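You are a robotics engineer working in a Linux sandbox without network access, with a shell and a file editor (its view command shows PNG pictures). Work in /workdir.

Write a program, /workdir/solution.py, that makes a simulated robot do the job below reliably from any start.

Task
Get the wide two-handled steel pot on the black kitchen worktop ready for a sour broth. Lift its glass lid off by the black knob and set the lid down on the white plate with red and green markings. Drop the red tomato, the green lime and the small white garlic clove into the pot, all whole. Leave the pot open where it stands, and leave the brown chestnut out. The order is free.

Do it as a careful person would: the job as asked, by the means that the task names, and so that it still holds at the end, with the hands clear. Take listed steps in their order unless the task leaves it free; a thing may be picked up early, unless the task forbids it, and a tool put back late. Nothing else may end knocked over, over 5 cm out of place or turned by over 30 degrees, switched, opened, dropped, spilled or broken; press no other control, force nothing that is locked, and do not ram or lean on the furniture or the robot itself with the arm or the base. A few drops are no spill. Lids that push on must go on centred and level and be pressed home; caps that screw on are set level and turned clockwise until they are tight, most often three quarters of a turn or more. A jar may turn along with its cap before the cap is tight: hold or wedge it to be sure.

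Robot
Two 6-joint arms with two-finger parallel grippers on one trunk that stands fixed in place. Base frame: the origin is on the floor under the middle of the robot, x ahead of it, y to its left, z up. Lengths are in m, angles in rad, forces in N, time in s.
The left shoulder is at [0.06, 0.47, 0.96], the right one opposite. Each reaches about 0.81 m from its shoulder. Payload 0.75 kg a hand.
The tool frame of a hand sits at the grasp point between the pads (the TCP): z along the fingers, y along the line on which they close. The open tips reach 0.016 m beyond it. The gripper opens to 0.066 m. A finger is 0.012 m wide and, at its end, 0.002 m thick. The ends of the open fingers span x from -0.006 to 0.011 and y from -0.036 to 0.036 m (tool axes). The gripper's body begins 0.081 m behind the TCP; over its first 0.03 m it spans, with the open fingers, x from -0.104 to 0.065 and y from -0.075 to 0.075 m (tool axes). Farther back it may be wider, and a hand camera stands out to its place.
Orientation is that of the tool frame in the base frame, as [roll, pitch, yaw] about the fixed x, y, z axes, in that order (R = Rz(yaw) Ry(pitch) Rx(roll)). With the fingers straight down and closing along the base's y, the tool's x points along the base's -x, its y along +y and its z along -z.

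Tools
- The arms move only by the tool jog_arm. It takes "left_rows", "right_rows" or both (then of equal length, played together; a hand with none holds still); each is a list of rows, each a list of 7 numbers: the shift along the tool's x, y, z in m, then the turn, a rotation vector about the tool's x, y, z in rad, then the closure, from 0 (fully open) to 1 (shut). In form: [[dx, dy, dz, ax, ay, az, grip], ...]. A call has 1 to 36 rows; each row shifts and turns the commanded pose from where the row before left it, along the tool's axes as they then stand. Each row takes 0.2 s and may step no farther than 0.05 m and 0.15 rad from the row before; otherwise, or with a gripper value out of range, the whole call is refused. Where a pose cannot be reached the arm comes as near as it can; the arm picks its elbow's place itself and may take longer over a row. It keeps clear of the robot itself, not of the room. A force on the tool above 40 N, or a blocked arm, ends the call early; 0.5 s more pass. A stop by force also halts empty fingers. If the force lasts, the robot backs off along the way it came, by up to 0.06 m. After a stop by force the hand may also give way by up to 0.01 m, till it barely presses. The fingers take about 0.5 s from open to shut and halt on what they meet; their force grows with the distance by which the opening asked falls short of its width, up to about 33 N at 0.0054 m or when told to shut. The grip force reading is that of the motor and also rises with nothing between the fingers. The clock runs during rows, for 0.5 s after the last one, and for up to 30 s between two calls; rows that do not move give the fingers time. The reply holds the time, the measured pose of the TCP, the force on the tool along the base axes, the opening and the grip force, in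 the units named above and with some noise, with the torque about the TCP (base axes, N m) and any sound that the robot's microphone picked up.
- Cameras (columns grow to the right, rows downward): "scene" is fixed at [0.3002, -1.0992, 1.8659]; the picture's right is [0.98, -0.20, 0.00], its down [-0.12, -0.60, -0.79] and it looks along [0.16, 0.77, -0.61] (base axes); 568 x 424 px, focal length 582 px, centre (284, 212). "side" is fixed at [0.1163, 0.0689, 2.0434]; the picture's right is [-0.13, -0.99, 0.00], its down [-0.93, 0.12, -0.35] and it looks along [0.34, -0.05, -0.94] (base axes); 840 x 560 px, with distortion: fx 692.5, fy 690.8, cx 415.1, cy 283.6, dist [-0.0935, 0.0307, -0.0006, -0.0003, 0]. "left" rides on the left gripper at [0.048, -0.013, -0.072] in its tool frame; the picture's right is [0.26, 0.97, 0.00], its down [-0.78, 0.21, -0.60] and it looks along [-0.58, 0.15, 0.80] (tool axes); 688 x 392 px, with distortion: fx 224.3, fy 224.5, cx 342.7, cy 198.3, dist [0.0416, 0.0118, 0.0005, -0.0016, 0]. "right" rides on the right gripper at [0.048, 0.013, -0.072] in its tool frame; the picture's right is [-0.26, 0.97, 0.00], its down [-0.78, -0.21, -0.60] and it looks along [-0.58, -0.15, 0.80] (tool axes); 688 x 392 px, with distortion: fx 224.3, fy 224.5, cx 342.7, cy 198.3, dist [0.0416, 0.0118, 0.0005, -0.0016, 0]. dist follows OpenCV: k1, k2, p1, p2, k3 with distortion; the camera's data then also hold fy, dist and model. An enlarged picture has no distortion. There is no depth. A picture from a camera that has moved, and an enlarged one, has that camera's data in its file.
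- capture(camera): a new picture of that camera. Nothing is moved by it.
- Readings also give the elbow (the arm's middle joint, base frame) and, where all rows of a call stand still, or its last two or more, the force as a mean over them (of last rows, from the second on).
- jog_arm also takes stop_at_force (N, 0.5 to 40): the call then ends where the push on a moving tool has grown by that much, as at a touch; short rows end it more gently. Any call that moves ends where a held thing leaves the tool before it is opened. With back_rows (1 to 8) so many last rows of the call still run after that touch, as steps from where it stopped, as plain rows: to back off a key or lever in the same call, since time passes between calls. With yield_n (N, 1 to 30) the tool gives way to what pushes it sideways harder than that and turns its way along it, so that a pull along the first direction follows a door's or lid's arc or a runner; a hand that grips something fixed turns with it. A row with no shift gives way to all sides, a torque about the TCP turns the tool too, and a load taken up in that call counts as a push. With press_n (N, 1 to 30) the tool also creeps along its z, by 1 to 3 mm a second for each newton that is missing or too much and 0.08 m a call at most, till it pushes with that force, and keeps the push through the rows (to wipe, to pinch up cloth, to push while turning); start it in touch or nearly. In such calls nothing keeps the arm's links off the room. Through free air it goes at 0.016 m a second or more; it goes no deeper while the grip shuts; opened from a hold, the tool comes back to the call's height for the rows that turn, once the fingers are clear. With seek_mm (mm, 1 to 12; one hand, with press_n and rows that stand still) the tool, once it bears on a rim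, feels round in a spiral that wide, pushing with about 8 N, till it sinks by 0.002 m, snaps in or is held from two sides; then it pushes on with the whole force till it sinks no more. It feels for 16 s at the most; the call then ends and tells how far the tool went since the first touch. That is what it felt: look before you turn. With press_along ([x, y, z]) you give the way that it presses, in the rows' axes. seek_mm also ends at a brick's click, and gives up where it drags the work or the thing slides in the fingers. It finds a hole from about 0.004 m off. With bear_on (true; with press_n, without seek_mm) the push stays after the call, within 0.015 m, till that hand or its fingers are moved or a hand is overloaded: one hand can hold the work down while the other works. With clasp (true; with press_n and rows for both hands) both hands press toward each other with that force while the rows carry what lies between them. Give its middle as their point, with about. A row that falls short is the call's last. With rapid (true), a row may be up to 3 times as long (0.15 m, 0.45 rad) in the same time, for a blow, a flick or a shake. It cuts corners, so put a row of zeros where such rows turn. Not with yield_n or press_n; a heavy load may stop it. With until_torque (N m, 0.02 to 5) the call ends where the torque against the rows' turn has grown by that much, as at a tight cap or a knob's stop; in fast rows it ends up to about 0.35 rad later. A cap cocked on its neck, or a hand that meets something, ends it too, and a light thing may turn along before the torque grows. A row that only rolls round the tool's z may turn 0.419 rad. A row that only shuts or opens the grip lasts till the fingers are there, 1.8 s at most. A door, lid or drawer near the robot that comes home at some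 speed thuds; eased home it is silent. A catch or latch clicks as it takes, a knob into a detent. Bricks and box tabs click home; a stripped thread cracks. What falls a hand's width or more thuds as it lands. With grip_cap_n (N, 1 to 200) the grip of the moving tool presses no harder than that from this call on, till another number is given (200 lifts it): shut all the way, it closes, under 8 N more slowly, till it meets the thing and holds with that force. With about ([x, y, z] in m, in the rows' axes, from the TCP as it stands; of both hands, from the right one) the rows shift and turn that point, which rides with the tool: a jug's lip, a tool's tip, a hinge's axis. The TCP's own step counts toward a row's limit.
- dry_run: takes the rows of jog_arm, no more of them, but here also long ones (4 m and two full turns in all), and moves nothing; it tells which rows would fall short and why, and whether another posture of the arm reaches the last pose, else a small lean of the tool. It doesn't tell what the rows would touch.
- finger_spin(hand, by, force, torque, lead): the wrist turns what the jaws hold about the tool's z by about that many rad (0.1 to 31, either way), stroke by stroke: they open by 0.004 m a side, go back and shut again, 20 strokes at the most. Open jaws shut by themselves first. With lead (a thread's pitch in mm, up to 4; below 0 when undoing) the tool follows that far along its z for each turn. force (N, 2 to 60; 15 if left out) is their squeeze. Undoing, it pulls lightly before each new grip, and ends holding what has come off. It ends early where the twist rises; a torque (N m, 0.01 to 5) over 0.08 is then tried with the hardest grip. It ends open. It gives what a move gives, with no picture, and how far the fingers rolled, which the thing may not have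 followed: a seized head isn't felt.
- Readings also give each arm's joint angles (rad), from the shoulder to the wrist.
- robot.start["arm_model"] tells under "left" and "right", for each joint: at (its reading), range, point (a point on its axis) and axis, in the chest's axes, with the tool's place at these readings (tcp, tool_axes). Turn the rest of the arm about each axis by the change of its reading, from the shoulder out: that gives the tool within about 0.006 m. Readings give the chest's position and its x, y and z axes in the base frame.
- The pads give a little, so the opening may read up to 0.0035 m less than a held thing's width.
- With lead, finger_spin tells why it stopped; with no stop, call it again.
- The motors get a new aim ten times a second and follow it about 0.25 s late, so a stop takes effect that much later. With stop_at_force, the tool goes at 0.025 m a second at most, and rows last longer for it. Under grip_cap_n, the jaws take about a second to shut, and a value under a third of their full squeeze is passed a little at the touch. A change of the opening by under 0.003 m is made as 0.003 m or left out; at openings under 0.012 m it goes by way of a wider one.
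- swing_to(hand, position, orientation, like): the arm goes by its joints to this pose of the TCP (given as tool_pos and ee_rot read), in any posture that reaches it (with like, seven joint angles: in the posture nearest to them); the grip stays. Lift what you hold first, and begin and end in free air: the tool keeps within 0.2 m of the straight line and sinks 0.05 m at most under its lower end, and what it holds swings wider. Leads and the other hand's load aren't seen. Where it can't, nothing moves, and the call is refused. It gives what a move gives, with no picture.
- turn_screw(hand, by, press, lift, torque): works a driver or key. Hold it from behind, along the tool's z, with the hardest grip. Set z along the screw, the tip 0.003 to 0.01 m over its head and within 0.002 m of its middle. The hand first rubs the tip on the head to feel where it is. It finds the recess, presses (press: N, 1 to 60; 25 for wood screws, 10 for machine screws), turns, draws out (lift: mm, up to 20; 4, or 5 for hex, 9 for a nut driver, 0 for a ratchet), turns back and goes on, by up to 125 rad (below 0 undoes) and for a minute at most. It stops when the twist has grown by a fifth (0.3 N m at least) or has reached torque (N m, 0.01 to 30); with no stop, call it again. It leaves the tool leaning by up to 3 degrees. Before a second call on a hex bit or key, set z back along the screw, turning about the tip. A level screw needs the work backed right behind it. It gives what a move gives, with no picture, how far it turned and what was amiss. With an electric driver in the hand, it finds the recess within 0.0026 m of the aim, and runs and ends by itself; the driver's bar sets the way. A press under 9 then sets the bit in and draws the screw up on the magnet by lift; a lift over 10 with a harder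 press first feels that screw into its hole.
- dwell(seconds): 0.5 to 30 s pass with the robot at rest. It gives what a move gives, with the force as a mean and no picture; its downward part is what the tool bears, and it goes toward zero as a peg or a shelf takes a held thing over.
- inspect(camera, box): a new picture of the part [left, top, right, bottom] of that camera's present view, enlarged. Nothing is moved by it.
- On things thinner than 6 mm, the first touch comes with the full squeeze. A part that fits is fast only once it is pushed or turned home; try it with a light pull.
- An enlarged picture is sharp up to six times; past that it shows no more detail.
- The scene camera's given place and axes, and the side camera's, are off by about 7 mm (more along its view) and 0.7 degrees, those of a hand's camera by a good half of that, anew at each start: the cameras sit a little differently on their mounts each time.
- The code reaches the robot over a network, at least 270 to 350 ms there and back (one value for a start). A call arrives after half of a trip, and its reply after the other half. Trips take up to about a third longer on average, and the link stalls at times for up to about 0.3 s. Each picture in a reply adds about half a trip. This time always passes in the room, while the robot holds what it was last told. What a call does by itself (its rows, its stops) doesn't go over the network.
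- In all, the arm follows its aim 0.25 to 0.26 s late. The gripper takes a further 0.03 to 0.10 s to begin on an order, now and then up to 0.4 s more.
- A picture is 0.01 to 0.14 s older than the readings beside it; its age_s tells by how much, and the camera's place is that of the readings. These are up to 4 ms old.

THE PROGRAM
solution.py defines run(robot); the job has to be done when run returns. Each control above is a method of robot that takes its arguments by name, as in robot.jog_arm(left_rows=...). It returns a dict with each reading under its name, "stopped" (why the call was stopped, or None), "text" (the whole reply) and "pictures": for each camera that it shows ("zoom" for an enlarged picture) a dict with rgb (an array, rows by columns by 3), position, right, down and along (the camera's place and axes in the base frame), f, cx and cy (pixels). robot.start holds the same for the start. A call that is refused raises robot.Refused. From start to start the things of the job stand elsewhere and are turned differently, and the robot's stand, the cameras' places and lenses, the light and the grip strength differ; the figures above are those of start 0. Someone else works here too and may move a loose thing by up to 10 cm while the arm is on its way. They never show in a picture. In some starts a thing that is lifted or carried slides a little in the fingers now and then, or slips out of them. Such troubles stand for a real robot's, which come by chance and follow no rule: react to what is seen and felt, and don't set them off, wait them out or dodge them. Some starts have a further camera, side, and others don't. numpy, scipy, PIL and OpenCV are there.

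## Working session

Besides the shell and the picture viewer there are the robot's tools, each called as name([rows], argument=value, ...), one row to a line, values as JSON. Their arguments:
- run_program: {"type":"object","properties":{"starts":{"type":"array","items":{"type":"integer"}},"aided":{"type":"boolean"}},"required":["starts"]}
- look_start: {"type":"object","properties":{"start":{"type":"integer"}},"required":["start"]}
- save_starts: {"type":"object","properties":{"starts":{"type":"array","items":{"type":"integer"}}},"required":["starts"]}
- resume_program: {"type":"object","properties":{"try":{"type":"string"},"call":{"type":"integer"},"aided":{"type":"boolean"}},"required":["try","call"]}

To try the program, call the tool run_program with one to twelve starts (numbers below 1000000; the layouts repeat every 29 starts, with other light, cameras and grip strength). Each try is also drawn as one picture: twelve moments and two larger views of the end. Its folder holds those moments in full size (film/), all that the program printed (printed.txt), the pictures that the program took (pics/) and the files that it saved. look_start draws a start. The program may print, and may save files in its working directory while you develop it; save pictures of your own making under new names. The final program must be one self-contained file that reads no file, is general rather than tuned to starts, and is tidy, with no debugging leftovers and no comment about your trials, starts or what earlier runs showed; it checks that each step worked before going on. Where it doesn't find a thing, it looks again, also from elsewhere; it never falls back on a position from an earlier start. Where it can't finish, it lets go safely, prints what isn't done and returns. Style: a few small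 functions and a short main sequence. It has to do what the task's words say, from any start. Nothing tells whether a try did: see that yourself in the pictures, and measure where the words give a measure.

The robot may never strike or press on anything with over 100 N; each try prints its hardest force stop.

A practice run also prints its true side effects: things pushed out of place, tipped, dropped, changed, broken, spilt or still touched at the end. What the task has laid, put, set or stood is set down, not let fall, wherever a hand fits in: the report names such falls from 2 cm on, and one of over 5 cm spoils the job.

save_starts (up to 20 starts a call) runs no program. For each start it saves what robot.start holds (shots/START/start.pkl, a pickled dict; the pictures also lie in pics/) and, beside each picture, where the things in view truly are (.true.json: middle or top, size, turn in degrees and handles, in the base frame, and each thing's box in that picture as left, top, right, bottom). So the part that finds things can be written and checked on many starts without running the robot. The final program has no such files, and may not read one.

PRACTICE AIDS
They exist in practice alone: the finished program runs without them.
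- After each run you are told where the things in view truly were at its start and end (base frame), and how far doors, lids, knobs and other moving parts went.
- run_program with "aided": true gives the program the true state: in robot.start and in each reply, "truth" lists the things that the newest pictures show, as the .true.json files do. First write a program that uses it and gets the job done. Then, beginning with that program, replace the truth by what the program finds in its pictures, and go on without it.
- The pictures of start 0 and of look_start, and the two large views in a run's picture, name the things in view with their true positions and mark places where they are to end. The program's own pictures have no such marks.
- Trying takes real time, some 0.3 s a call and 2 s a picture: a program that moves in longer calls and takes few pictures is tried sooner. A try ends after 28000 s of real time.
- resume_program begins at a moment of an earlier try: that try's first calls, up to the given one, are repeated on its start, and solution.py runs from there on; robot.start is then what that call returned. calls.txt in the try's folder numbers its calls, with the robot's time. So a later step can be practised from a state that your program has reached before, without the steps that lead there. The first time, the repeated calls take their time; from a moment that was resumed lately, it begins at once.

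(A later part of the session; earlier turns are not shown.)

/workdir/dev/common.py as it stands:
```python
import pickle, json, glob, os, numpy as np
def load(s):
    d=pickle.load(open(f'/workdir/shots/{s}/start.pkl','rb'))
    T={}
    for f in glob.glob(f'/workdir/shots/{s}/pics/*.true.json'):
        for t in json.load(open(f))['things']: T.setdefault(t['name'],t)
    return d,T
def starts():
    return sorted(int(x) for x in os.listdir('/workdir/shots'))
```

View /tmp/a.png

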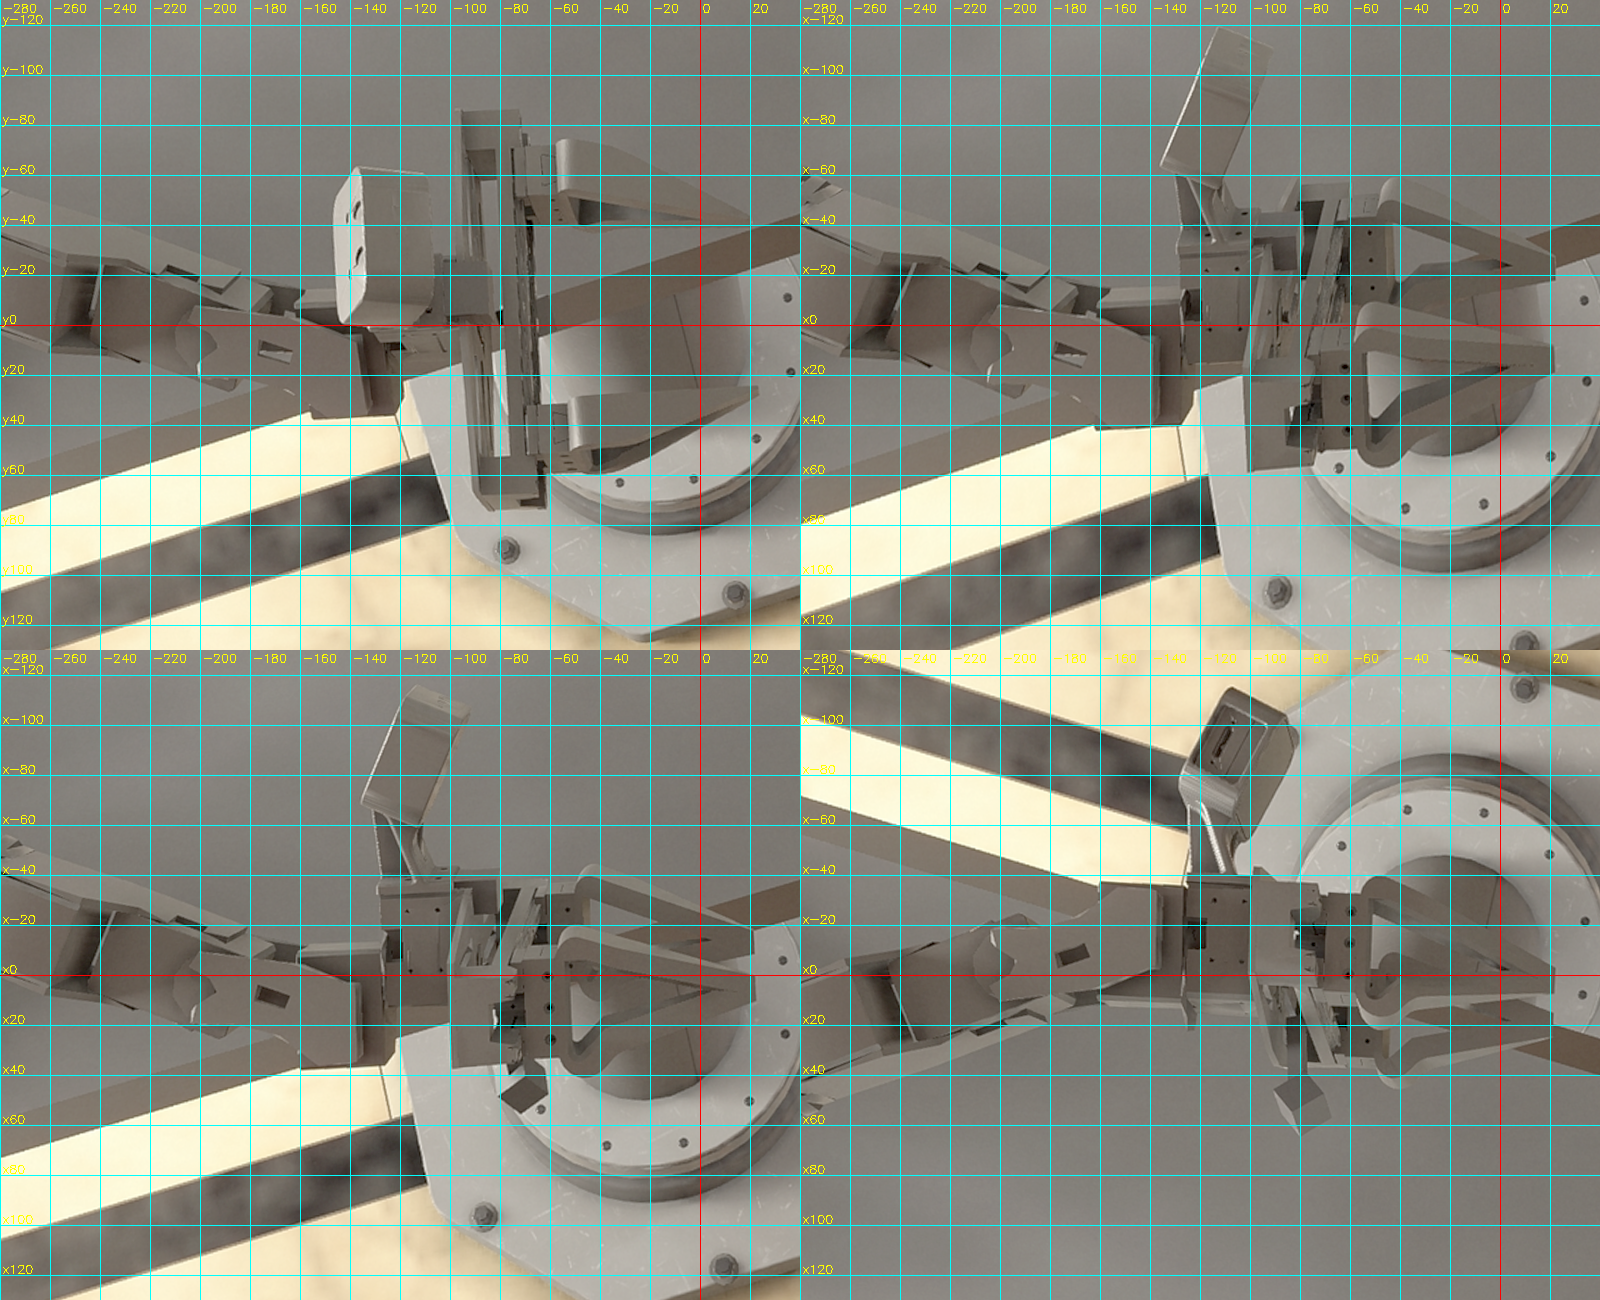

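View /tmp/b.png

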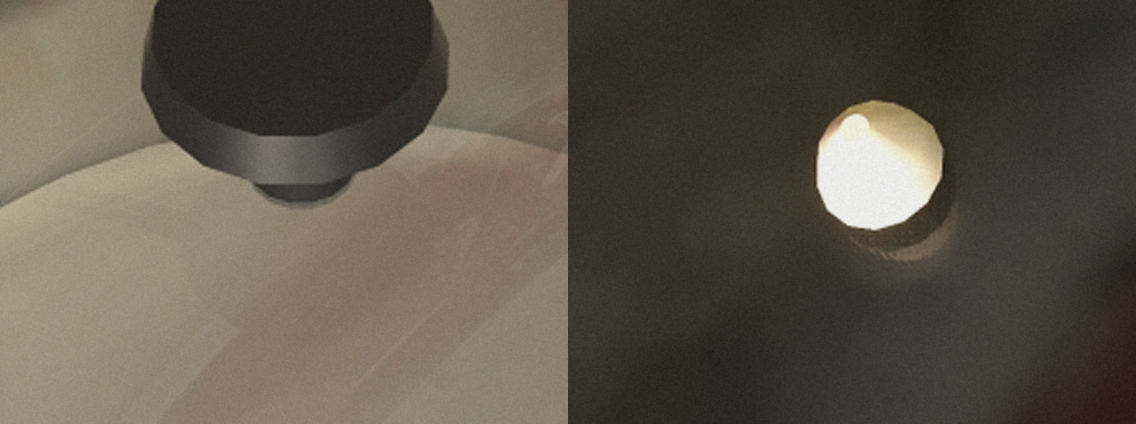

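```bash
cd /workdir/dev; python3 -c "
from common import *
import cv2
for s in starts():
    d,T=load(s)
    if 'dishwasher program dial' in T: print(T['dishwasher program dial']['centre'],T['dishwasher program dial']['axis'],end='; ')
out=[]
for h in ('left','right'):
    ims=[load(s)[0]['pictures'][h]['rgb'] for s in starts()]
    g=[cv2.Canny(cv2.GaussianBlur(i,(0,0),1),20,50) for i in ims]
    m=np.mean(g,0); m=np.clip(m*4,0,255).astype(np.uint8)
    out.append(np.hstack([np.median(ims,0).astype(np.uint8),cv2.cvtColor(m,cv2.COLOR_GRAY2RGB)]))
cv2.imwrite('/tmp/a.png',np.vstack(out)[:,:,::-1])
"
```

```text
[0.5, 0.459, 0.812] [1.0, 0.0, 0.0]; [0.5, 0.459, 0.812] [1.0, 0.0, 0.0]; [0.5, 0.509, 0.812] [1.0, 0.0, 0.0]; [0.5, 0.359, 0.812] [1.0, 0.0, 0.0]; [0.5, 0.459, 0.812] [1.0, 0.0, 0.0]; [0.5, 0.459, 0.812] [1.0, 0.0, 0.0]; [0.5, 0.359, 0.812] [1.0, 0.0, 0.0]; [0.5, 0.359, 0.812] [1.0, 0.0, 0.0]; [0.5, 0.459, 0.812] [1.0, 0.0, 0.0]; [0.5, 0.459, 0.812] [1.0, 0.0, 0.0]; [0.5, 0.359, 0.812] [1.0, 0.0, 0.0]; [0.5, 0.459, 0.812] [1.0, 0.0, 0.0]; [0.5, 0.359, 0.812] [1.0, 0.0, 0.0]; [0.5, 0.459, 0.812] [1.0, 0.0, 0.0]; [0.5, 0.459, 0.812] [1.0, 0.0, 0.0]; [0.5, 0.359, 0.812] [1.0, 0.0, 0.0]; [0.5, 0.459, 0.812] [1.0, 0.0, 0.0]; [0.5, 0.459, 0.812] [1.0, 0.0, 0.0]; [0.5, 0.459, 0.812] [1.0, 0.0, 0.0]; 
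```

View /tmp/a.png

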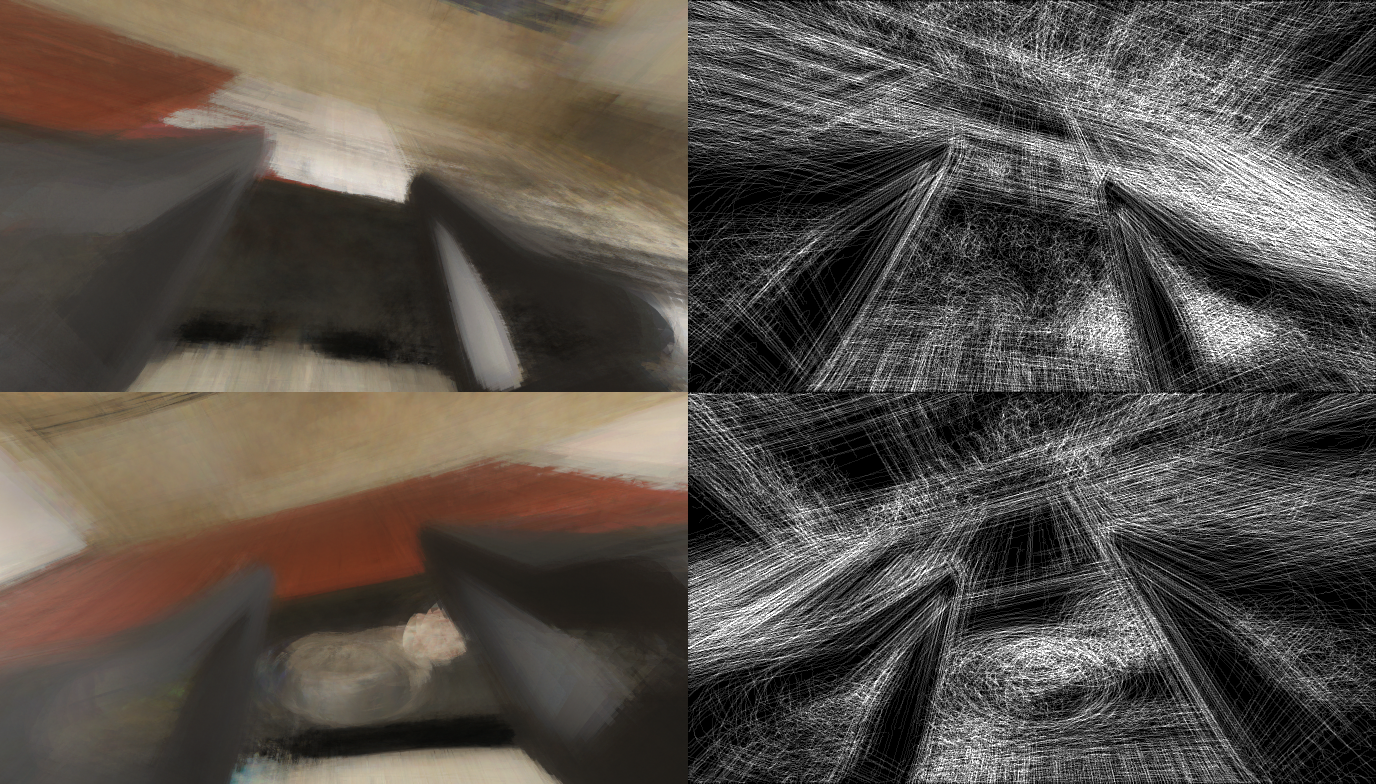

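```bash
cd /workdir; df -h . | tail -1; cat > dev/p0_head.py <<'E'
"""Lay the pot's lid on the plate, then drop the tomato, the lime and the garlic into the pot."""
import itertools

import cv2
import numpy as np
from scipy.optimize import least_squares
from scipy.spatial.transform import Rotation

UP = np.array([0.0, 0.0, 1.0])
norm = np.linalg.norm

# The worktop and the sizes of the things, in metres.
TOP, FRONT = 0.92, 0.48
POT_RADIUS, POT_RIM = 0.095, TOP + 0.085
HANDLE_END, HANDLE_HALF, HANDLE_Z = 0.136, 0.033, TOP + 0.070
LID_RADIUS, KNOB_RADIUS = 0.097, 0.0205
KNOB_OVER_FOOT = 0.052
PLATE_RADIUS, PLATE_RIM = 0.1025, TOP + 0.022
HALF_SIZE = {"tomato": (0.029, 0.029, 0.0245), "lime": (0.0295, 0.024, 0.023),
             "garlic": (0.009, 0.009, 0.009), "chestnut": (0.014, 0.014, 0.010)}
FOODS = ("tomato", "lime", "garlic")
E
cat > dev/p1_motion.py <<'E'


# ---------------------------------------------------------------- the arms

def turn(axes, angles):
    return Rotation.from_euler(axes, angles).as_matrix()


class Arm:
    """One arm: its kinematics, its latest readings and its moves. A pose is (place, axes)."""

    def __init__(self, robot, side):
        self.robot, self.side, self.grip = robot, side, 0.0
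        model = robot.start["arm_model"][side]
        chain = np.array([model["point"][1], model["point"][3], model["point"][5], model["tcp"]])
        self.shoulder = chain[0] + robot.start["chest position"]
        self.upper, self.fore, self.hand = norm(np.diff(chain, axis=0), axis=1)
        self.read(robot.start)

    def read(self, reply):
        self.pose = (np.array(reply[self.side + "_tool_pos"]), turn("xyz", reply[self.side + "_ee_rot"]))
        self.width = reply[self.side + "_gripper_width"]
        self.stopped = reply["stopped"]

    def axes_for(self, place, tilt, swing=0.0, roll=0.0):
        """Tool axes with the fingers tilted from straight down, away from the shoulder."""
        x, y, _ = place - self.shoulder
        return turn("ZYZ", [np.arctan2(y, x) + swing, np.pi - tilt, roll])

    def joints(self, pose):
        """Bearing, upper arm's lean, elbow's bend and the three wrist angles of a pose."""
        place, axes = pose
        x, y, z = wrist = place - self.hand * axes[:, 2] - self.shoulder
        cos = (wrist @ wrist - self.upper ** 2 - self.fore ** 2) / (2 * self.upper * self.fore)
        bend = np.arccos(np.clip(cos, -1, 1))
        lean = np.arctan2(np.hypot(x, y), z) - np.arctan2(self.fore * np.sin(bend), self.upper + self.fore * np.cos(bend))
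        m = turn("ZY", [np.arctan2(y, x), lean + bend]).T @ axes
        return np.array([np.arctan2(y, x), lean, bend, np.arctan2(m[1, 2], m[0, 2]),
                         np.arccos(np.clip(m[2, 2], -1, 1)), np.arctan2(m[2, 1], -m[2, 0])])

    def pose_at(self, q):
        fore = turn("ZY", [q[0], q[1] + q[2]])
        axes = fore @ turn("ZYZ", q[3:])
        elbow = self.shoulder + self.upper * turn("ZY", q[:2])[:, 2]
        return elbow + self.fore * fore[:, 2] + self.hand * axes[:, 2], axes

    def reaches(self, pose):
        """Within the joints' ranges, with neither the elbow nor the wrist straight."""
        _, lean, bend, twist, pitch, spin = self.joints(pose)
        return lean < 1.38 and 0.28 < bend < 2.6 and 0.2 < pitch < 2.1 and abs(twist) < 1.9 and abs(spin) < 2.6

    def at_height(self, pose, z):
        """The pose moved to that height, and drawn toward the shoulder as far as the reach demands."""
        place, axes = np.array([*pose[0][:2], z]), pose[1]
        inward = (self.shoulder - place) * [1, 1, 0]
        while self.joints((place, axes))[2] < 0.3:
            place = place + 0.002 * inward / norm(inward)
        return place, axes

    def path(self, poses, step):
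        """Closely spaced poses from the first through the others, by way of the joints."""
        path = [poses[0]]
        for a, b in zip(poses, poses[1:]):
            qa, qb = self.joints(a), self.joints(b)
            count = int(max(norm(b[0] - a[0]) * 1.15 / step, abs(qb - qa)[[0, 3, 4, 5]].max() / 0.09)) + 1
            path += [self.pose_at(qa + (qb - qa) * k / count) for k in range(1, count)] + [b]
        return path

    def jog(self, rows, **options):
        self.read(self.robot.jog_arm(**{self.side + "_rows": rows}, **options))

    def move(self, *poses, step=0.03, **options):
        """Go through the poses; False where the move was stopped on the way."""
        path, rows = self.path([self.pose, *poses], step), []
        for (p, a), (q, b) in zip(path, path[1:]):
            spin = Rotation.from_matrix(a.T @ b).as_rotvec()
            parts = int(max(norm(q - p) / 0.048, norm(spin) / 0.14)) + 1
            rows += [[*(a.T @ (q - p) / parts).tolist(), *(spin / parts).tolist(), self.grip]] * parts
        for first in range(0, len(rows), 36):
            self.jog(rows[first:first + 36], **options)
            if self.stopped:
                return False
        return True

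    def settle(self, pose, within=0.001, step=0.012):
        """Go to the pose and make up for what the soft joints leave short."""
        for _ in range(4):
            if not self.move(pose, step=step):
                return False
            if norm(self.pose[0] - pose[0]) < within:
                break
        return True

    def set_grip(self, closure, **options):
        self.grip = closure
        self.jog([[0, 0, 0, 0, 0, 0, closure]] * 4, **options)


# ---------------------------------------------------------------- room for the hand

def box_points(*spans):
    return np.array(list(itertools.product(*[np.linspace(a, b, int((b - a) / 0.016) + 2) for a, b in spans])))


FINGERTIPS = np.vstack([box_points((-0.006, 0.006), sorted((0.033 * s, 0.038 * s)), (-0.004, 0.016)) for s in (1, -1)])
HAND = np.vstack([box_points((-0.015, 0.015), sorted((0.033 * s, 0.048 * s)), (-0.030, -0.022)) for s in (1, -1)]
                 + [box_points((-0.024, 0.024), sorted((0.033 * s, 0.058 * s)), (-0.066, -0.045)) for s in (1, -1)]
                 + [box_points((-0.022, 0.022), (-0.075, 0.075), (-0.100, -0.068)),      # rail
                    box_points((0.036, 0.064), (-0.024, 0.024), (-0.090, -0.070)),       # camera
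                    box_points((-0.115, -0.070), (-0.022, 0.022), (-0.125, -0.094)),     # bracket
                    box_points((-0.036, 0.036), (-0.036, 0.036), (-0.200, -0.110))[::3]])  # wrist


def outside(*overhangs):
    """Distance to a block, from how far a point lies beyond each of its pairs of faces."""
    overhangs = np.array(overhangs)
    return norm(np.maximum(overhangs, 0), axis=0) + np.minimum(overhangs.max(axis=0), 0)


def gaps(points, things):
    """How far each point is from the nearest of the things."""
    z, found = points[:, 2], [np.full(len(points), 0.2)]
    for name, thing in things.items():
        x, y, height = ((points - thing.place) @ turn("z", thing.yaw)).T
        radius = np.hypot(x, y)
        if name == "pot":
            found.append(outside(abs(radius - POT_RADIUS + 0.002) - 0.002, z - POT_RIM))
            found.append(outside(POT_RADIUS - abs(x), abs(x) - HANDLE_END, abs(y) - HANDLE_HALF, abs(z - HANDLE_Z) - 0.006))
        elif name == "lid":
            found.append(outside(radius - LID_RADIUS, height + 0.022 + 0.022 * (radius / LID_RADIUS) ** 2))
            found.append(outside(radius - KNOB_RADIUS, height - 0.006))
        elif name == "plate":
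            found.append(outside(radius - PLATE_RADIUS, z - PLATE_RIM))
        else:
            found.append(np.hypot(radius, height) - max(HALF_SIZE[name]))
    return np.min(found, axis=0)


def room(poses, things):
    """The least gap between the hand and the things or the worktop, over those poses."""
    body = np.vstack([place + HAND @ axes.T for place, axes in poses])
    tips = np.vstack([place + FINGERTIPS @ axes.T for place, axes in poses])
    return min(gaps(np.vstack([body, tips]), things).min(), body[:, 2].min() - TOP)


class Thing:
    """Where a thing is: the middle of a food or of the lid's knob, the centre of a rim."""

    def __init__(self, place, yaw=0.0):
        self.place, self.yaw = np.array(place, float), yaw


def without(things, *names):
    return {name: thing for name, thing in things.items() if name not in names}


def backed(pose, distance):
    return pose[0] - distance * pose[1][:, 2], pose[1]


def grasp_pose(name, place, axes):
    """The hand's pose with the thing between the pads and the fingertips just over the worktop."""
    tips = place[2] + (FINGERTIPS @ axes[2]).min() - TOP
    return backed((place, axes), max(0.0, 0.0025 - tips) / -axes[2, 2])


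def plan_grasp(arm, name, things):
    """The best way for this arm to take a food, as (cost, pose); the cost is infinite if there is none."""
    thing, others, best = things[name], without(things, name), (np.inf, None)
    for tilt, swing, roll in itertools.product(np.radians([25, 32, 39, 45, 50, 55, 60, 64]),
                                               np.radians(range(-60, 61, 12)), np.radians(range(-60, 61, 15))):
        axes = arm.axes_for(thing.place, tilt, swing, roll)
        slant = abs(axes[2, 1])
        cost = 1.5 * abs(tilt - 0.58) + 0.5 * abs(swing) + 0.4 * abs(roll) + 2 * slant
        if name == "lime":
            cost += 0.9 * abs(axes[:, 1] @ turn("z", thing.yaw)[:, 0]) ** 2
        if cost > best[0] or slant > (0.05 if name == "garlic" else 0.3):
            continue
        pose = grasp_pose(name, thing.place, axes)
        way = [backed(pose, d) for d in (0, 0.03, 0.06, 0.1)]
        if all(map(arm.reaches, way)):
            gap = room(way, others)
            cost += 2.5 * max(0, 0.6 - arm.joints(pose)[2]) + 150 * max(0, 0.022 - gap)
            if gap > 0.002 and cost < best[0]:
                best = cost, pose
    return best


def plan_drop(arm, name, things, held=np.zeros(3)):
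    """The pose that holds a food lowest in the pot with room to spare, or None if it is out of reach."""
    pot, best = things["pot"].place, (np.inf, None)
    inward = (arm.shoulder - pot) * [1, 1, 0] / norm((arm.shoulder - pot)[:2])
    widest = POT_RADIUS - max(HALF_SIZE[name]) - 0.024
    for z, shift, tilt in itertools.product(POT_RIM + np.arange(-0.03, 0.051, 0.01), np.linspace(-0.015, widest, 7),
                                            np.radians([15, 25, 35, 45, 55, 62, 68, 74])):
        place = np.array([*(pot + shift * inward)[:2], z])
        axes = arm.axes_for(place, tilt)
        pose, cost = (place - axes @ held, axes), z + 0.2 * abs(shift) + 0.005 * tilt
        if cost < best[0] and arm.reaches(pose):
            way = [pose, arm.at_height(pose, z + 0.02), arm.at_height(pose, POT_RIM + 0.055)]
            if room(way, without(things, name)) > 0.016:
                best = cost, pose
    return best[1]
E
cat > dev/t_plan.py <<'E'
from common import *
import time
exec(open('p0_head.py').read()+open('p1_motion.py').read())
class Rb: pass
def things_of(T):
    th={}
    for n,k in dict(tomato='tomato',lime='lime',garlic='garlic clove',pot='steel pot',plate='breakfast plate').items():
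        th[n]=Thing(T[k]['centre'],np.radians(T[k]['yaw']))
    th['garlic'].place[2]=TOP+0.009
    th['lid']=Thing([*th['plate'].place[:2],0.935+KNOB_OVER_FOOT])
    return th
if __name__=='__main__':
  for s in range(29):
    d,T=load(s); r=Rb(); r.start=d; th=things_of(T); t0=time.time()
    line='%2d '%s
    for n in FOODS:
        line+='| %s '%n[0]
        for side in ('left','right'):
            a=Arm(r,side); c,p=plan_grasp(a,n,th)
            if p is None: continue
            dp=plan_drop(a,n,th)
            line+='%s c%.1f t%.0f g%.0f b%.2f '%(side[0].upper(),c,np.degrees(np.arccos(-p[1][2,2])),1000*room([p],without(th,n)),a.joints(p)[2])+('RELAY ' if dp is None else 'z%.0f ' %(1000*(dp[0][2]-POT_RIM)))
    print(line,'%.1fs'%(time.time()-t0))
E
cd dev; python3 t_plan.py
```

```text
/dev/vda        252G  1.7G   80G   2% /
 0 | t L c0.7 t45 g28 b0.52 z30 | l L c0.7 t32 g34 b0.99 z30 | g L c0.0 t32 g30 b1.86 z20  1.0s
 1 | t L c0.2 t39 g32 b0.75 z30 R c4.4 t60 g3 b0.36 z-20 | l L c0.4 t32 g34 b0.71 z30 | g L c0.1 t32 g25 b0.73 z20  1.3s
 2 | t L c0.4 t45 g26 b0.60 z10 | l L c0.4 t32 g24 b1.37 z10 | g L c0.5 t32 g28 b1.41 z20  1.3s
 3 | t L c0.2 t39 g29 b0.69 RELAY R c1.5 t50 g18 b0.54 z-30 | l L c0.5 t32 g34 b1.04 RELAY | g L c0.0 t32 g30 b1.53 z30  1.0s
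 4 | t L c0.1 t32 g35 b0.59 RELAY R c0.0 t32 g35 b0.61 z-10 | l L c0.7 t39 g31 b0.61 RELAY | g L c0.0 t32 g30 b0.96 RELAY  1.0s
 5 | t L c0.0 t32 g35 b1.14 z20 | l L c2.7 t39 g12 b0.52 z20 | g L c0.0 t32 g30 b1.34 z20  1.4s
 6 | t L c0.1 t32 g35 b0.59 z30 R c3.6 t60 g4 b0.60 z-30 | l L c0.0 t32 g34 b1.41 z30 | g L c0.0 t32 g30 b1.81 z20  0.7s
 7 | t L c0.0 t32 g35 b1.21 z40 | l L c0.6 t32 g26 b0.61 z40 | g L c0.0 t32 g30 b1.27 z20  0.9s
 8 | t L c0.2 t25 g24 b0.75 RELAY R c2.7 t55 g12 b0.37 z0 | l L c0.7 t32 g28 b1.09 RELAY | g L c0.0 t32 g22 b1.04 z30  0.8s
 9 | t L c0.0 t32 g35 b0.75 z20 | l L c0.5 t32 g34 b0.92 z20 | g L c0.0 t32 g30 b1.77 z20  0.9s
10 | t L c2.3 t45 g12 b0.60 z30 | l L c0.1 t32 g34 b1.20 z30 R c2.4 t50 g19 b0.33 z-30 | g L c0.0 t32 g30 b1.42 z20  1.2s
11 | t L c0.9 t45 g22 b0.47 RELAY R c0.3 t45 g28 b0.67 z-30 | l L c0.6 t39 g26 b0.61 RELAY | g L c0.0 t32 g30 b1.59 RELAY  1.0s
12 | t L c0.0 t32 g35 b0.93 RELAY R c2.6 t55 g12 b0.39 z-30 | l L c0.6 t32 g34 b0.74 RELAY | g L c0.0 t32 g30 b1.19 z30  0.8s
13 | t L c0.4 t32 g19 b0.77 z20 | l L c0.4 t32 g34 b1.14 z20 | g L c0.0 t32 g30 b1.37 z20  0.6s
14 | t L c0.3 t39 g23 b0.70 RELAY R c0.3 t32 g22 b0.54 z-10 | l L c0.1 t32 g26 b0.66 RELAY | g L c0.0 t32 g30 b1.52 RELAY  0.6s
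15 | t L c0.0 t32 g35 b1.18 RELAY R c0.9 t50 g20 b0.55 z0 | l L c0.2 t32 g34 b0.73 RELAY | g L c0.0 t32 g30 b1.78 z30  1.1s
16 | t L c0.0 t32 g35 b1.23 z10 | l L c0.6 t32 g34 b1.19 z10 | g L c0.6 t32 g22 b0.72 z10  1.3s
17 | t L c0.8 t25 g23 b0.72 RELAY | l L c0.5 t32 g34 b1.01 RELAY | g L c0.0 t32 g30 b1.30 RELAY  1.0s
18 | t L c0.0 t32 g35 b1.47 z0 | l L c0.4 t32 g25 b1.06 z0 | g L c0.0 t32 g30 b1.37 z0  0.8s
19 | t L c0.2 t32 g27 b1.20 z0 | l L c0.6 t32 g34 b1.21 z0 | g L c0.0 t32 g30 b1.23 z0  1.1s
20 | t L c0.6 t32 g19 b0.69 z30 | l L c0.8 t32 g24 b0.60 z30 | g L c0.0 t32 g30 b1.64 z20  0.8s
21 | t L c0.0 t32 g22 b0.60 z30 R c4.3 t60 g4 b0.33 z-30 | l L c0.6 t32 g28 b0.80 z30 | g L c0.0 t32 g30 b1.40 z20  1.2s
22 | t | l L c0.0 t32 g34 b0.67 RELAY R c1.2 t45 g27 b0.64 z-30 | g L c0.0 t32 g30 b1.25 RELAY  1.0s
23 | t L c2.2 t45 g13 b0.44 z10 | l L c0.6 t32 g34 b0.98 z10 | g L c0.0 t32 g30 b1.68 z10  1.5s
24 | t L c1.6 t45 g16 b0.50 RELAY | l L c0.5 t32 g34 b0.77 RELAY | g L c0.0 t32 g30 b1.12 RELAY  1.0s
25 | t L c0.9 t32 g23 b1.03 z0 | l L c0.4 t32 g21 b1.07 z0 | g L c0.4 t32 g22 b1.13 z0  1.3s
26 | t L c1.9 t50 g17 b0.50 RELAY R c4.1 t60 g4 b0.37 z10 | l L c0.0 t32 g34 b0.60 RELAY | g L c0.0 t32 g30 b1.17 RELAY  1.1s
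27 | t L c0.0 t32 g35 b1.33 z10 | l L c0.6 t32 g34 b1.02 z10 | g L c0.2 t32 g23 b1.41 z10  1.1s
28 | t L c0.2 t25 g26 b0.84 z20 | l L c0.5 t32 g34 b1.27 z20 | g L c0.0 t32 g30 b1.44 z20  1.0s
```

```bash
cd /workdir/dev; cat > t22.py <<'E'
from t_plan import *
d,T=load(22); r=Rb(); r.start=d; th=things_of(T); del th['lime']
for side in ('left','right'):
    a=Arm(r,side); res=[]
    for tilt,swing,roll in itertools.product(np.radians(range(36,76,2)),np.radians(range(-48,49,4)),np.radians(list(range(-60,61,6))+list(range(120,241,6)))):
        axes=a.axes_for(th['tomato'].place,tilt,swing,roll)
        if abs(axes[2,1])>0.45: continue
        p=grasp_pose('tomato',th['tomato'].place,axes)
        if a.joints(p)[2]<0.25: continue
        res.append((room([p,backed(p,.03),backed(p,.06)],without(th,'tomato'))*1000,*np.degrees([tilt,swing,roll]),a.joints(p)[2],axes[2,1]))
    res.sort(reverse=True); print(side); print(np.round(res[:8],2))
E
python3 t22.py
```

```text
left
[[ 11.41  58.     4.    30.     0.29   0.42]
 [ 11.41  58.     4.   -30.     0.29  -0.42]
 [ 11.41  58.     0.    30.     0.3    0.42]
 [ 11.41  58.     0.   -30.     0.3   -0.42]
 [ 11.41  58.    -4.    30.     0.29   0.42]
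 [ 11.41  58.    -4.   -30.     0.29  -0.42]
 [  8.06  60.    12.    30.     0.3    0.43]
 [  8.06  60.    12.   -30.     0.3   -0.43]]
right
[[ 10.38  42.     4.   138.     0.32   0.45]
 [ 10.31  42.     4.   144.     0.3    0.39]
 [  9.56  42.     0.   138.     0.33   0.45]
 [  9.21  44.     4.   144.     0.42   0.41]
 [  8.19  42.     8.   144.     0.27   0.39]
 [  8.06  60.   -40.    30.     0.27   0.43]
 [  8.06  60.   -40.   -30.     0.27  -0.43]
 [  7.16  44.     8.   144.     0.4    0.41]]
```

```bash
cd /workdir; cat > dev/rec.py <<'E'


import pickle, traceback
class Rec:
    def __init__(s, robot, drop_side=False):
        s._r, s.start, s.Refused, s.n, s.log, s.tag, s.truth = robot, robot.start, robot.Refused, 0, [], None, {}
        if drop_side:
            s.start = dict(robot.start); s.start['pictures'] = {k: v for k, v in robot.start['pictures'].items() if k != 'side'}
        s._keep('start', {}, robot.start)
    def _keep(s, name, k, r):
        for t in r.get('truth', []) or []: s.truth[t['name']] = t
        e = {a: b for a, b in r.items() if a not in ('pictures', 'text')}
        e['pictures'] = {c: {a: b for a, b in p.items() if a != 'rgb'} for c, p in r.get('pictures', {}).items()}
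        e.update(n=s.n, call=name, args={a: b for a, b in k.items() if 'rows' not in a}, tag=s.tag)
        s.log.append(e)
        if r.get('stopped'): print('   [call %d stopped: %s]' % (s.n, r['stopped']))
        extra = [l for l in r['text'].split('\n') if not l.startswith(('left_', 'right_', 'time_s', 'chest', 'taken')) and 'joints allow' not in l and 'of its own' not in l]
        if extra: print('   [call %d says: %s]' % (s.n, ' | '.join(extra)))
    def __getattr__(s, name):
        def call(**k):
            r = getattr(s._r, name)(**k); s.n += 1; s._keep(name, k, r); return r
        return call
E
cat > dev/job_aided.py <<'E'


NAMES = dict(tomato='tomato', lime='lime', garlic='garlic clove', pot='steel pot', plate='breakfast plate', lid='steel pot lid', chestnut='chestnut')
def true_things(robot):
    robot.capture(camera='side')
    th = {n: Thing(robot.truth[k]['centre'], np.radians(robot.truth[k]['yaw'])) for n, k in NAMES.items() if k in robot.truth}
    th['garlic'].place[2] -= 0.002
    th['lid'].place[2] += KNOB_OVER_FOOT - 0.029
    print({n: t.place.round(3).tolist() for n, t in th.items()})
    return th

def snap(robot, arm, *tag):
    robot.tag = (arm.side,) + tag
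    robot.capture(camera=arm.side)
    robot.tag = None

def travel(arm, pose, z, **k):
    way = [arm.at_height(arm.pose, z)] if arm.pose[0][2] < z else []
    way += [arm.at_height(pose, z)] if pose[0][2] < z else []
    return arm.move(*way, pose, **k)

def home(arm):
    place = arm.shoulder + [0.24, 0, 0.21]
    travel(arm, (place, arm.axes_for(place, 0.3)), 1.13, step=0.04)

def pick(robot, arm, name):
    th = true_things(robot)
    cost, pose = plan_grasp(arm, name, th)
    print(name, arm.side, cost)
    if pose is None: return False
    travel(arm, backed(pose, 0.1), 1.12)
    snap(robot, arm, name, 0.1)
    th = true_things(robot)
    cost, pose = plan_grasp(arm, name, th)
    if pose is None: return False
    for d in (0.1, 0.06, 0.03, 0):
        arm.settle(backed(pose, d)); snap(robot, arm, name, d)
        print('  err', (1000 * (arm.pose[0] - backed(pose, d)[0])).round(1))
    arm.set_grip(1, grip_cap_n=10); arm.set_grip(1); snap(robot, arm, name, 'shut')
    print('  width', arm.width)
    arm.move(arm.at_height(arm.pose, 1.06), step=0.02); snap(robot, arm, name, 'lifted')
    print('  width', arm.width)
    return arm.width > 0.008

def job(robot):
    left, right = Arm(robot, 'left'), Arm(robot, 'right')
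    home(left)
    th = true_things(robot)
    knob = th['lid'].place
    for tilt in np.radians([55, 58, 61, 64, 67]):
        axes = right.axes_for(knob, tilt)
        if right.joints((knob, axes))[2] > 0.35: break
    back = (axes[:, 2] * [1, 1, 0]); back = -back / norm(back) + [0, 0, 0.15]
    travel(right, (knob + 0.14 * back, axes), 1.12)
    for d in (0.14, 0.07, 0.03, 0):
        right.settle((knob + d * back, axes)); snap(robot, right, 'lid', d)
        print('  err', (1000 * (right.pose[0] - knob - d * back)).round(1))
    right.set_grip(1, grip_cap_n=30); right.set_grip(1); snap(robot, right, 'lid', 'shut'); print('  width', right.width)
    right.move(right.at_height(right.pose, knob[2] + 0.035), step=0.01); snap(robot, right, 'lid', 'lifted')
    th = true_things(robot); print('  width', right.width, right.pose[0], robot.truth['steel pot lid'])
    over = np.array([*th['plate'].place[:2], knob[2] + 0.035])
    right.move((over, axes), step=0.02); right.settle((over, axes))
    true_things(robot); print('  width', right.width, right.pose[0], right.joints(right.pose), robot.truth['steel pot lid'])
    over[2] = 0.94 + KNOB_OVER_FOOT + 0.015
    right.settle((over.copy(), axes)); snap(robot, right, 'lid', 'low'); robot.capture(camera='scene')
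    true_things(robot); print('  width', right.width, right.pose[0], right.joints(right.pose), robot.truth['steel pot lid'])
    over[2] -= 0.025
    right.move((over, axes), step=0.004, stop_at_force=6)
    true_things(robot); print('  width', right.width, right.pose[0], robot.truth['steel pot lid'])
    right.set_grip(0)
    right.move(backed(right.pose, 0.08), step=0.02)
    home(right)
    true_things(robot); print(robot.truth['steel pot lid']); robot.capture(camera='scene')
    for name in ('garlic', 'lime', 'tomato'):
        for arm in (left, right):
            if not pick(robot, arm, name):
                arm.set_grip(0); home(arm); continue
            th = true_things(robot)
            drop = plan_drop(arm, name, th)
            if drop is not None:
                travel(arm, drop, 1.07); arm.settle(drop, 0.003); snap(robot, arm, name, 'drop')
                true_things(robot); print('  width', arm.width, arm.pose[0])
                arm.set_grip(0); snap(robot, arm, name, 'dropped'); home(arm)
                break
            spot = np.array([0.535, th['pot'].place[1] + 0.18, TOP + HALF_SIZE[name][2]])
            th[name] = Thing(spot, 0.7)
            cost, pose = plan_grasp(arm, name, th)
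            if pose is None: print('no relay'); return
            travel(arm, backed(pose, 0.03), 1.06); arm.settle(pose); print('  width', arm.width)
            arm.set_grip(0); arm.move(backed(arm.pose, 0.08), step=0.02); home(arm)
    th = true_things(robot); robot.capture(camera='scene')
    place = th['pot'].place * [1, 1, 0] + [-0.09, -0.06, 1.12]
    pose = right.at_height((place, right.axes_for(place, 0.15)), 1.12)
    right.move(pose); snap(robot, right, 'pot', 'look'); home(right)

def run(robot):
    robot = Rec(robot)
    try:
        job(robot)
    except Exception:
        traceback.print_exc(); print(traceback.format_exc())
    pickle.dump(robot.log, open('log.pkl', 'wb'))
E
cd dev; cat p0_head.py p1_motion.py rec.py job_aided.py > ../solution.py
```

```text
(no output)
```

run_program(starts=[0,18], aided=true)

```text
start 0: the program ran to its end; ended at 218 s after 161 calls; force stops 0; side effects: none; picture: runs/005_start0/film.png
truly, at the start (base frame, m): steel pot lid middle [0.585, -0.148, 1.028], turned -90.0 degrees; breakfast plate middle [0.59, -0.358, 0.931], turned -90.0 degrees; tomato middle [0.622, 0.056, 0.944], turned -145.0 degrees; steel pot middle [0.585, -0.148, 0.962], turned 0.0 degrees; lime middle [0.52, 0.159, 0.943], turned -116.0 degrees; garlic clove middle [0.497, 0.397, 0.931], turned -63.0 degrees; dishwasher program dial middle [0.5, 0.459, 0.812], turned to 0.0 degrees (shut 0.0, open 240.0); dishwasher power button middle [0.509, 0.522, 0.806], slid to -0.0 (shut 0.0, open 0.002)
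truly, at the end (base frame, m): steel pot lid middle [0.587, -0.362, 0.966], turned -91.0 degrees; breakfast plate middle [0.59, -0.358, 0.931], turned -90.0 degrees; tomato middle [0.539, -0.104, 0.952], turned -138.0 degrees; steel pot middle [0.585, -0.148, 0.962], turned 0.0 degrees; lime middle [0.595, -0.136, 0.947], turned -103.0 degrees; dishwasher program dial middle [0.5, 0.459, 0.812], turned to 0.0 degrees (shut 0.0, open 240.0); dishwasher power button middle [0.509, 0.522, 0.806], slid to -0.0 (shut 0.0, open 0.002)
truly, parts that move: dishwasher program dial turns from 0 (shut) to 240 (open) degrees: 0 at the start, 0 to 0 on the way, 0 at the end; dishwasher power button slides from 0 (shut) to 2 (open) mm: -0 at the start, -0 to -0 on the way, -0 at the end; kitchen top drawer slides from 0 (shut) to 410 (open) mm: 0 at the start, 0 to 0 on the way, 0 at the end; dishwasher start button slides from 0 (shut) to 2 (open) mm: -0 at the start, -0 to -0 on the way, -0 at the end; kettle switch turns from 0 (shut) to 14 (open) degrees: 0 at the start, 0 to 0 on the way, 0 at the end; gas hob front left knob turns from 0 (shut) to 160 (open) degrees: 0 at the start, 0 to 0 on the way, 0 at the end
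 0.133, 0.929]}
  width 0.0163 [ 0.5454 -0.1014  1.0241]
{'tomato': [0.622, 0.056, 0.944], 'lime': [0.52, 0.159, 0.943], 'garlic': [0.541, -0.098, 0.929], 'pot': [0.585, -0.148, 0.962], 'plate': [0.59, -0.358, 0.931], 'lid': [0.587, -0.362, 0.989], 'chestnut': [0.698, 0.133, 0.929]}
lime left 0.6814608314536604
{'tomato': [0.622, 0.056, 0.944], 'lime': [0.52, 0.159, 0.943], 'garlic': [0.541, -0.098, 0.929], 'pot': [0.585, -0.148, 0.962], 'plate': [0.59, -0.358, 0.931], 'lid': [0.587, -0.362, 0.989], 'chestnut': [0.698, 0.133, 0.929]}
  err [ 0.5 -0.8  2.2]
  err [-0.2  0.3  0.5]
  err [ 0.8 -0.3  0.4]
  err [-1.8  0.1 -4.7]
  width 0.0451
  width 0.0451
{'tomato': [0.622, 0.056, 0.944], 'lime': [0.52, 0.158, 1.049], 'garlic': [0.541, -0.098, 0.929], 'pot': [0.585, -0.148, 0.962], 'plate': [0.59, -0.358, 0.931], 'lid': [0.587, -0.362, 0.989], 'chestnut': [0.698, 0.133, 0.929]}
{'tomato': [0.622, 0.056, 0.944], 'lime': [0.552, -0.117, 1.042], 'garlic': [0.541, -0.098, 0.929], 'pot': [0.585, -0.148, 0.962], 'plate': [0.59, -0.358, 0.931], 'lid': [0.587, -0.362, 0.989], 'chestnut': [0.698, 0.133, 0.929]}
  width 0.0451 [ 0.5582 -0.1181  1.0334]
{'tomato': [0.622, 0.056, 0.944], 'lime': [0.591, -0.135, 0.947], 'garlic': [0.541, -0.098, 0.929], 'pot': [0.585, -0.148, 0.962], 'plate': [0.59, -0.358, 0.931], 'lid': [0.587, -0.362, 0.989], 'chestnut': [0.698, 0.133, 0.929]}
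tomato left 0.3080972450961725
{'tomato': [0.586, 0.129, 0.944], 'lime': [0.591, -0.135, 0.947], 'garlic': [0.541, -0.098, 0.929], 'pot': [0.585, -0.148, 0.962], 'plate': [0.59, -0.358, 0.931], 'lid': [0.587, -0.362, 0.989], 'chestnut': [0.698, 0.133, 0.929]}
  err [-0.6 -0.1 -0.5]
  err [ 0.2 -0.4 -0.7]
  err [ 1.8 -0.5  0.3]
  err [ 0.8 -0.6 -1.8]
  width 0.0514
  width 0.0514
{'tomato': [0.583, 0.127, 1.053], 'lime': [0.591, -0.135, 0.947], 'garlic': [0.541, -0.098, 0.929], 'pot': [0.585, -0.148, 0.962], 'plate': [0.59, -0.358, 0.931], 'lid': [0.587, -0.362, 0.989], 'chestnut': [0.698, 0.133, 0.929]}
{'tomato': [0.553, -0.117, 1.041], 'lime': [0.591, -0.135, 0.947], 'garlic': [0.541, -0.098, 0.929], 'pot': [0.585, -0.148, 0.962], 'plate': [0.59, -0.358, 0.931], 'lid': [0.587, -0.362, 0.989], 'chestnut': [0.698, 0.133, 0.929]}
  width 0.0514 [ 0.5576 -0.1159  1.0342]
{'tomato': [0.539, -0.104, 0.952], 'lime': [0.595, -0.136, 0.947], 'garlic': [0.541, -0.098, 0.929], 'pot': [0.585, -0.148, 0.962], 'plate': [0.59, -0.358, 0.931], 'lid': [0.587, -0.362, 0.989], 'chestnut': [0.698, 0.133, 0.929]}

start 18: the program ran to its end; ended at 210 s after 156 calls; force stops 2, the hardest at 40 N; side effects: steel pot lid was let fall 3 cm into its place; picture: runs/005_start18/film.png
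truly, at the start (base frame, m): steel pot lid middle [0.602, 0.041, 1.028], turned 96.0 degrees; breakfast plate middle [0.619, -0.28, 0.931], turned -154.0 degrees; tomato middle [0.525, 0.217, 0.944], turned 145.0 degrees; steel pot middle [0.602, 0.041, 0.962], turned -174.0 degrees; lime middle [0.62, 0.271, 0.943], turned 157.0 degrees; garlic clove middle [0.608, 0.372, 0.931], turned -28.0 degrees; dishwasher start button middle [0.509, 0.177, 0.806], slid to -0.0 (shut 0.0, open 0.002)
truly, at the end (base frame, m): steel pot lid middle [0.639, -0.273, 0.967], turned 96.0 degrees; breakfast plate middle [0.619, -0.28, 0.931], turned -154.0 degrees; tomato middle [0.579, -0.015, 0.952], turned 179.0 degrees; steel pot middle [0.607, 0.039, 0.962], turned -174.0 degrees; lime middle [0.606, 0.087, 0.947], turned -121.0 degrees; garlic clove middle [0.618, 0.057, 0.931], turned -58.0 degrees; dishwasher program dial middle [0.5, 0.459, 0.812], turned to 0.0 degrees (shut 0.0, open 240.0)
truly, parts that move: dishwasher start button slides from 0 (shut) to 2 (open) mm: -0 at the start, -0 to -0 on the way, -0 at the end; dishwasher program dial turns from 0 (shut) to 240 (open) degrees: 0 at the start, 0 to 0 on the way, 0 at the end; kitchen top drawer slides from 0 (shut) to 410 (open) mm: 0 at the start, 0 to 0 on the way, 0 at the end; kettle switch turns from 0 (shut) to 14 (open) degrees: 0 at the start, 0 to 0 on the way, 0 at the end; gas hob front left knob turns from 0 (shut) to 160 (open) degrees: 0 at the start, 0 to 0 on the way, 0 at the end
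c': [0.606, 0.047, 0.932], 'pot': [0.607, 0.039, 0.962], 'plate': [0.619, -0.28, 0.931], 'lid': [0.639, -0.273, 0.99], 'chestnut': [0.698, 0.247, 0.929]}
tomato left 0.03224195904272176
   [call 120 says: stops so far: 2, the hardest at 40 N]
{'tomato': [0.525, 0.217, 0.944], 'lime': [0.606, 0.087, 0.947], 'garlic': [0.606, 0.047, 0.932], 'pot': [0.607, 0.039, 0.962], 'plate': [0.619, -0.28, 0.931], 'lid': [0.639, -0.273, 0.99], 'chestnut': [0.698, 0.247, 0.929]}
   [call 123 says: stops so far: 2, the hardest at 40 N]
   [call 124 says: stops so far: 2, the hardest at 40 N]
   [call 125 says: stops so far: 2, the hardest at 40 N]
   [call 126 says: stops so far: 2, the hardest at 40 N]
  err [ 0.6  0.5 -0.5]
   [call 128 says: stops so far: 2, the hardest at 40 N]
   [call 129 says: stops so far: 2, the hardest at 40 N]
  err [-0.2  0.5 -0.7]
   [call 131 says: stops so far: 2, the hardest at 40 N]
   [call 132 says: stops so far: 2, the hardest at 40 N]
  err [ 0.4 -0.8  0.1]
   [call 134 says: stops so far: 2, the hardest at 40 N]
   [call 135 says: stops so far: 2, the hardest at 40 N]
   [call 136 says: stops so far: 2, the hardest at 40 N]
   [call 137 says: stops so far: 2, the hardest at 40 N]
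  err [ 1.2  1.5 -2.4]
   [call 139 says: stops so far: 2, the hardest at 40 N]
   [call 140 says: stops so far: 2, the hardest at 40 N]
  width 0.0499
   [call 142 says: stops so far: 2, the hardest at 40 N]
  width 0.0499
{'tomato': [0.527, 0.22, 1.043], 'lime': [0.606, 0.087, 0.947], 'garlic': [0.606, 0.047, 0.932], 'pot': [0.607, 0.039, 0.962], 'plate': [0.619, -0.28, 0.931], 'lid': [0.639, -0.273, 0.99], 'chestnut': [0.698, 0.247, 0.929]}
   [call 145 says: stops so far: 2, the hardest at 40 N]
   [call 146 says: stops so far: 2, the hardest at 40 N]
{'tomato': [0.597, 0.052, 1.018], 'lime': [0.606, 0.087, 0.947], 'garlic': [0.606, 0.047, 0.932], 'pot': [0.607, 0.039, 0.962], 'plate': [0.619, -0.28, 0.931], 'lid': [0.639, -0.273, 0.99], 'chestnut': [0.698, 0.247, 0.929]}
  width 0.0499 [0.5963 0.0466 1.0145]
   [call 149 says: stops so far: 2, the hardest at 40 N]
   [call 151 says: stops so far: 2, the hardest at 40 N]
{'tomato': [0.579, -0.015, 0.952], 'lime': [0.606, 0.087, 0.947], 'garlic': [0.618, 0.057, 0.929], 'pot': [0.607, 0.039, 0.962], 'plate': [0.619, -0.28, 0.931], 'lid': [0.639, -0.273, 0.99], 'chestnut': [0.698, 0.247, 0.929]}
   [call 154 says: stops so far: 2, the hardest at 40 N]
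   [call 156 says: stops so far: 2, the hardest at 40 N]
```

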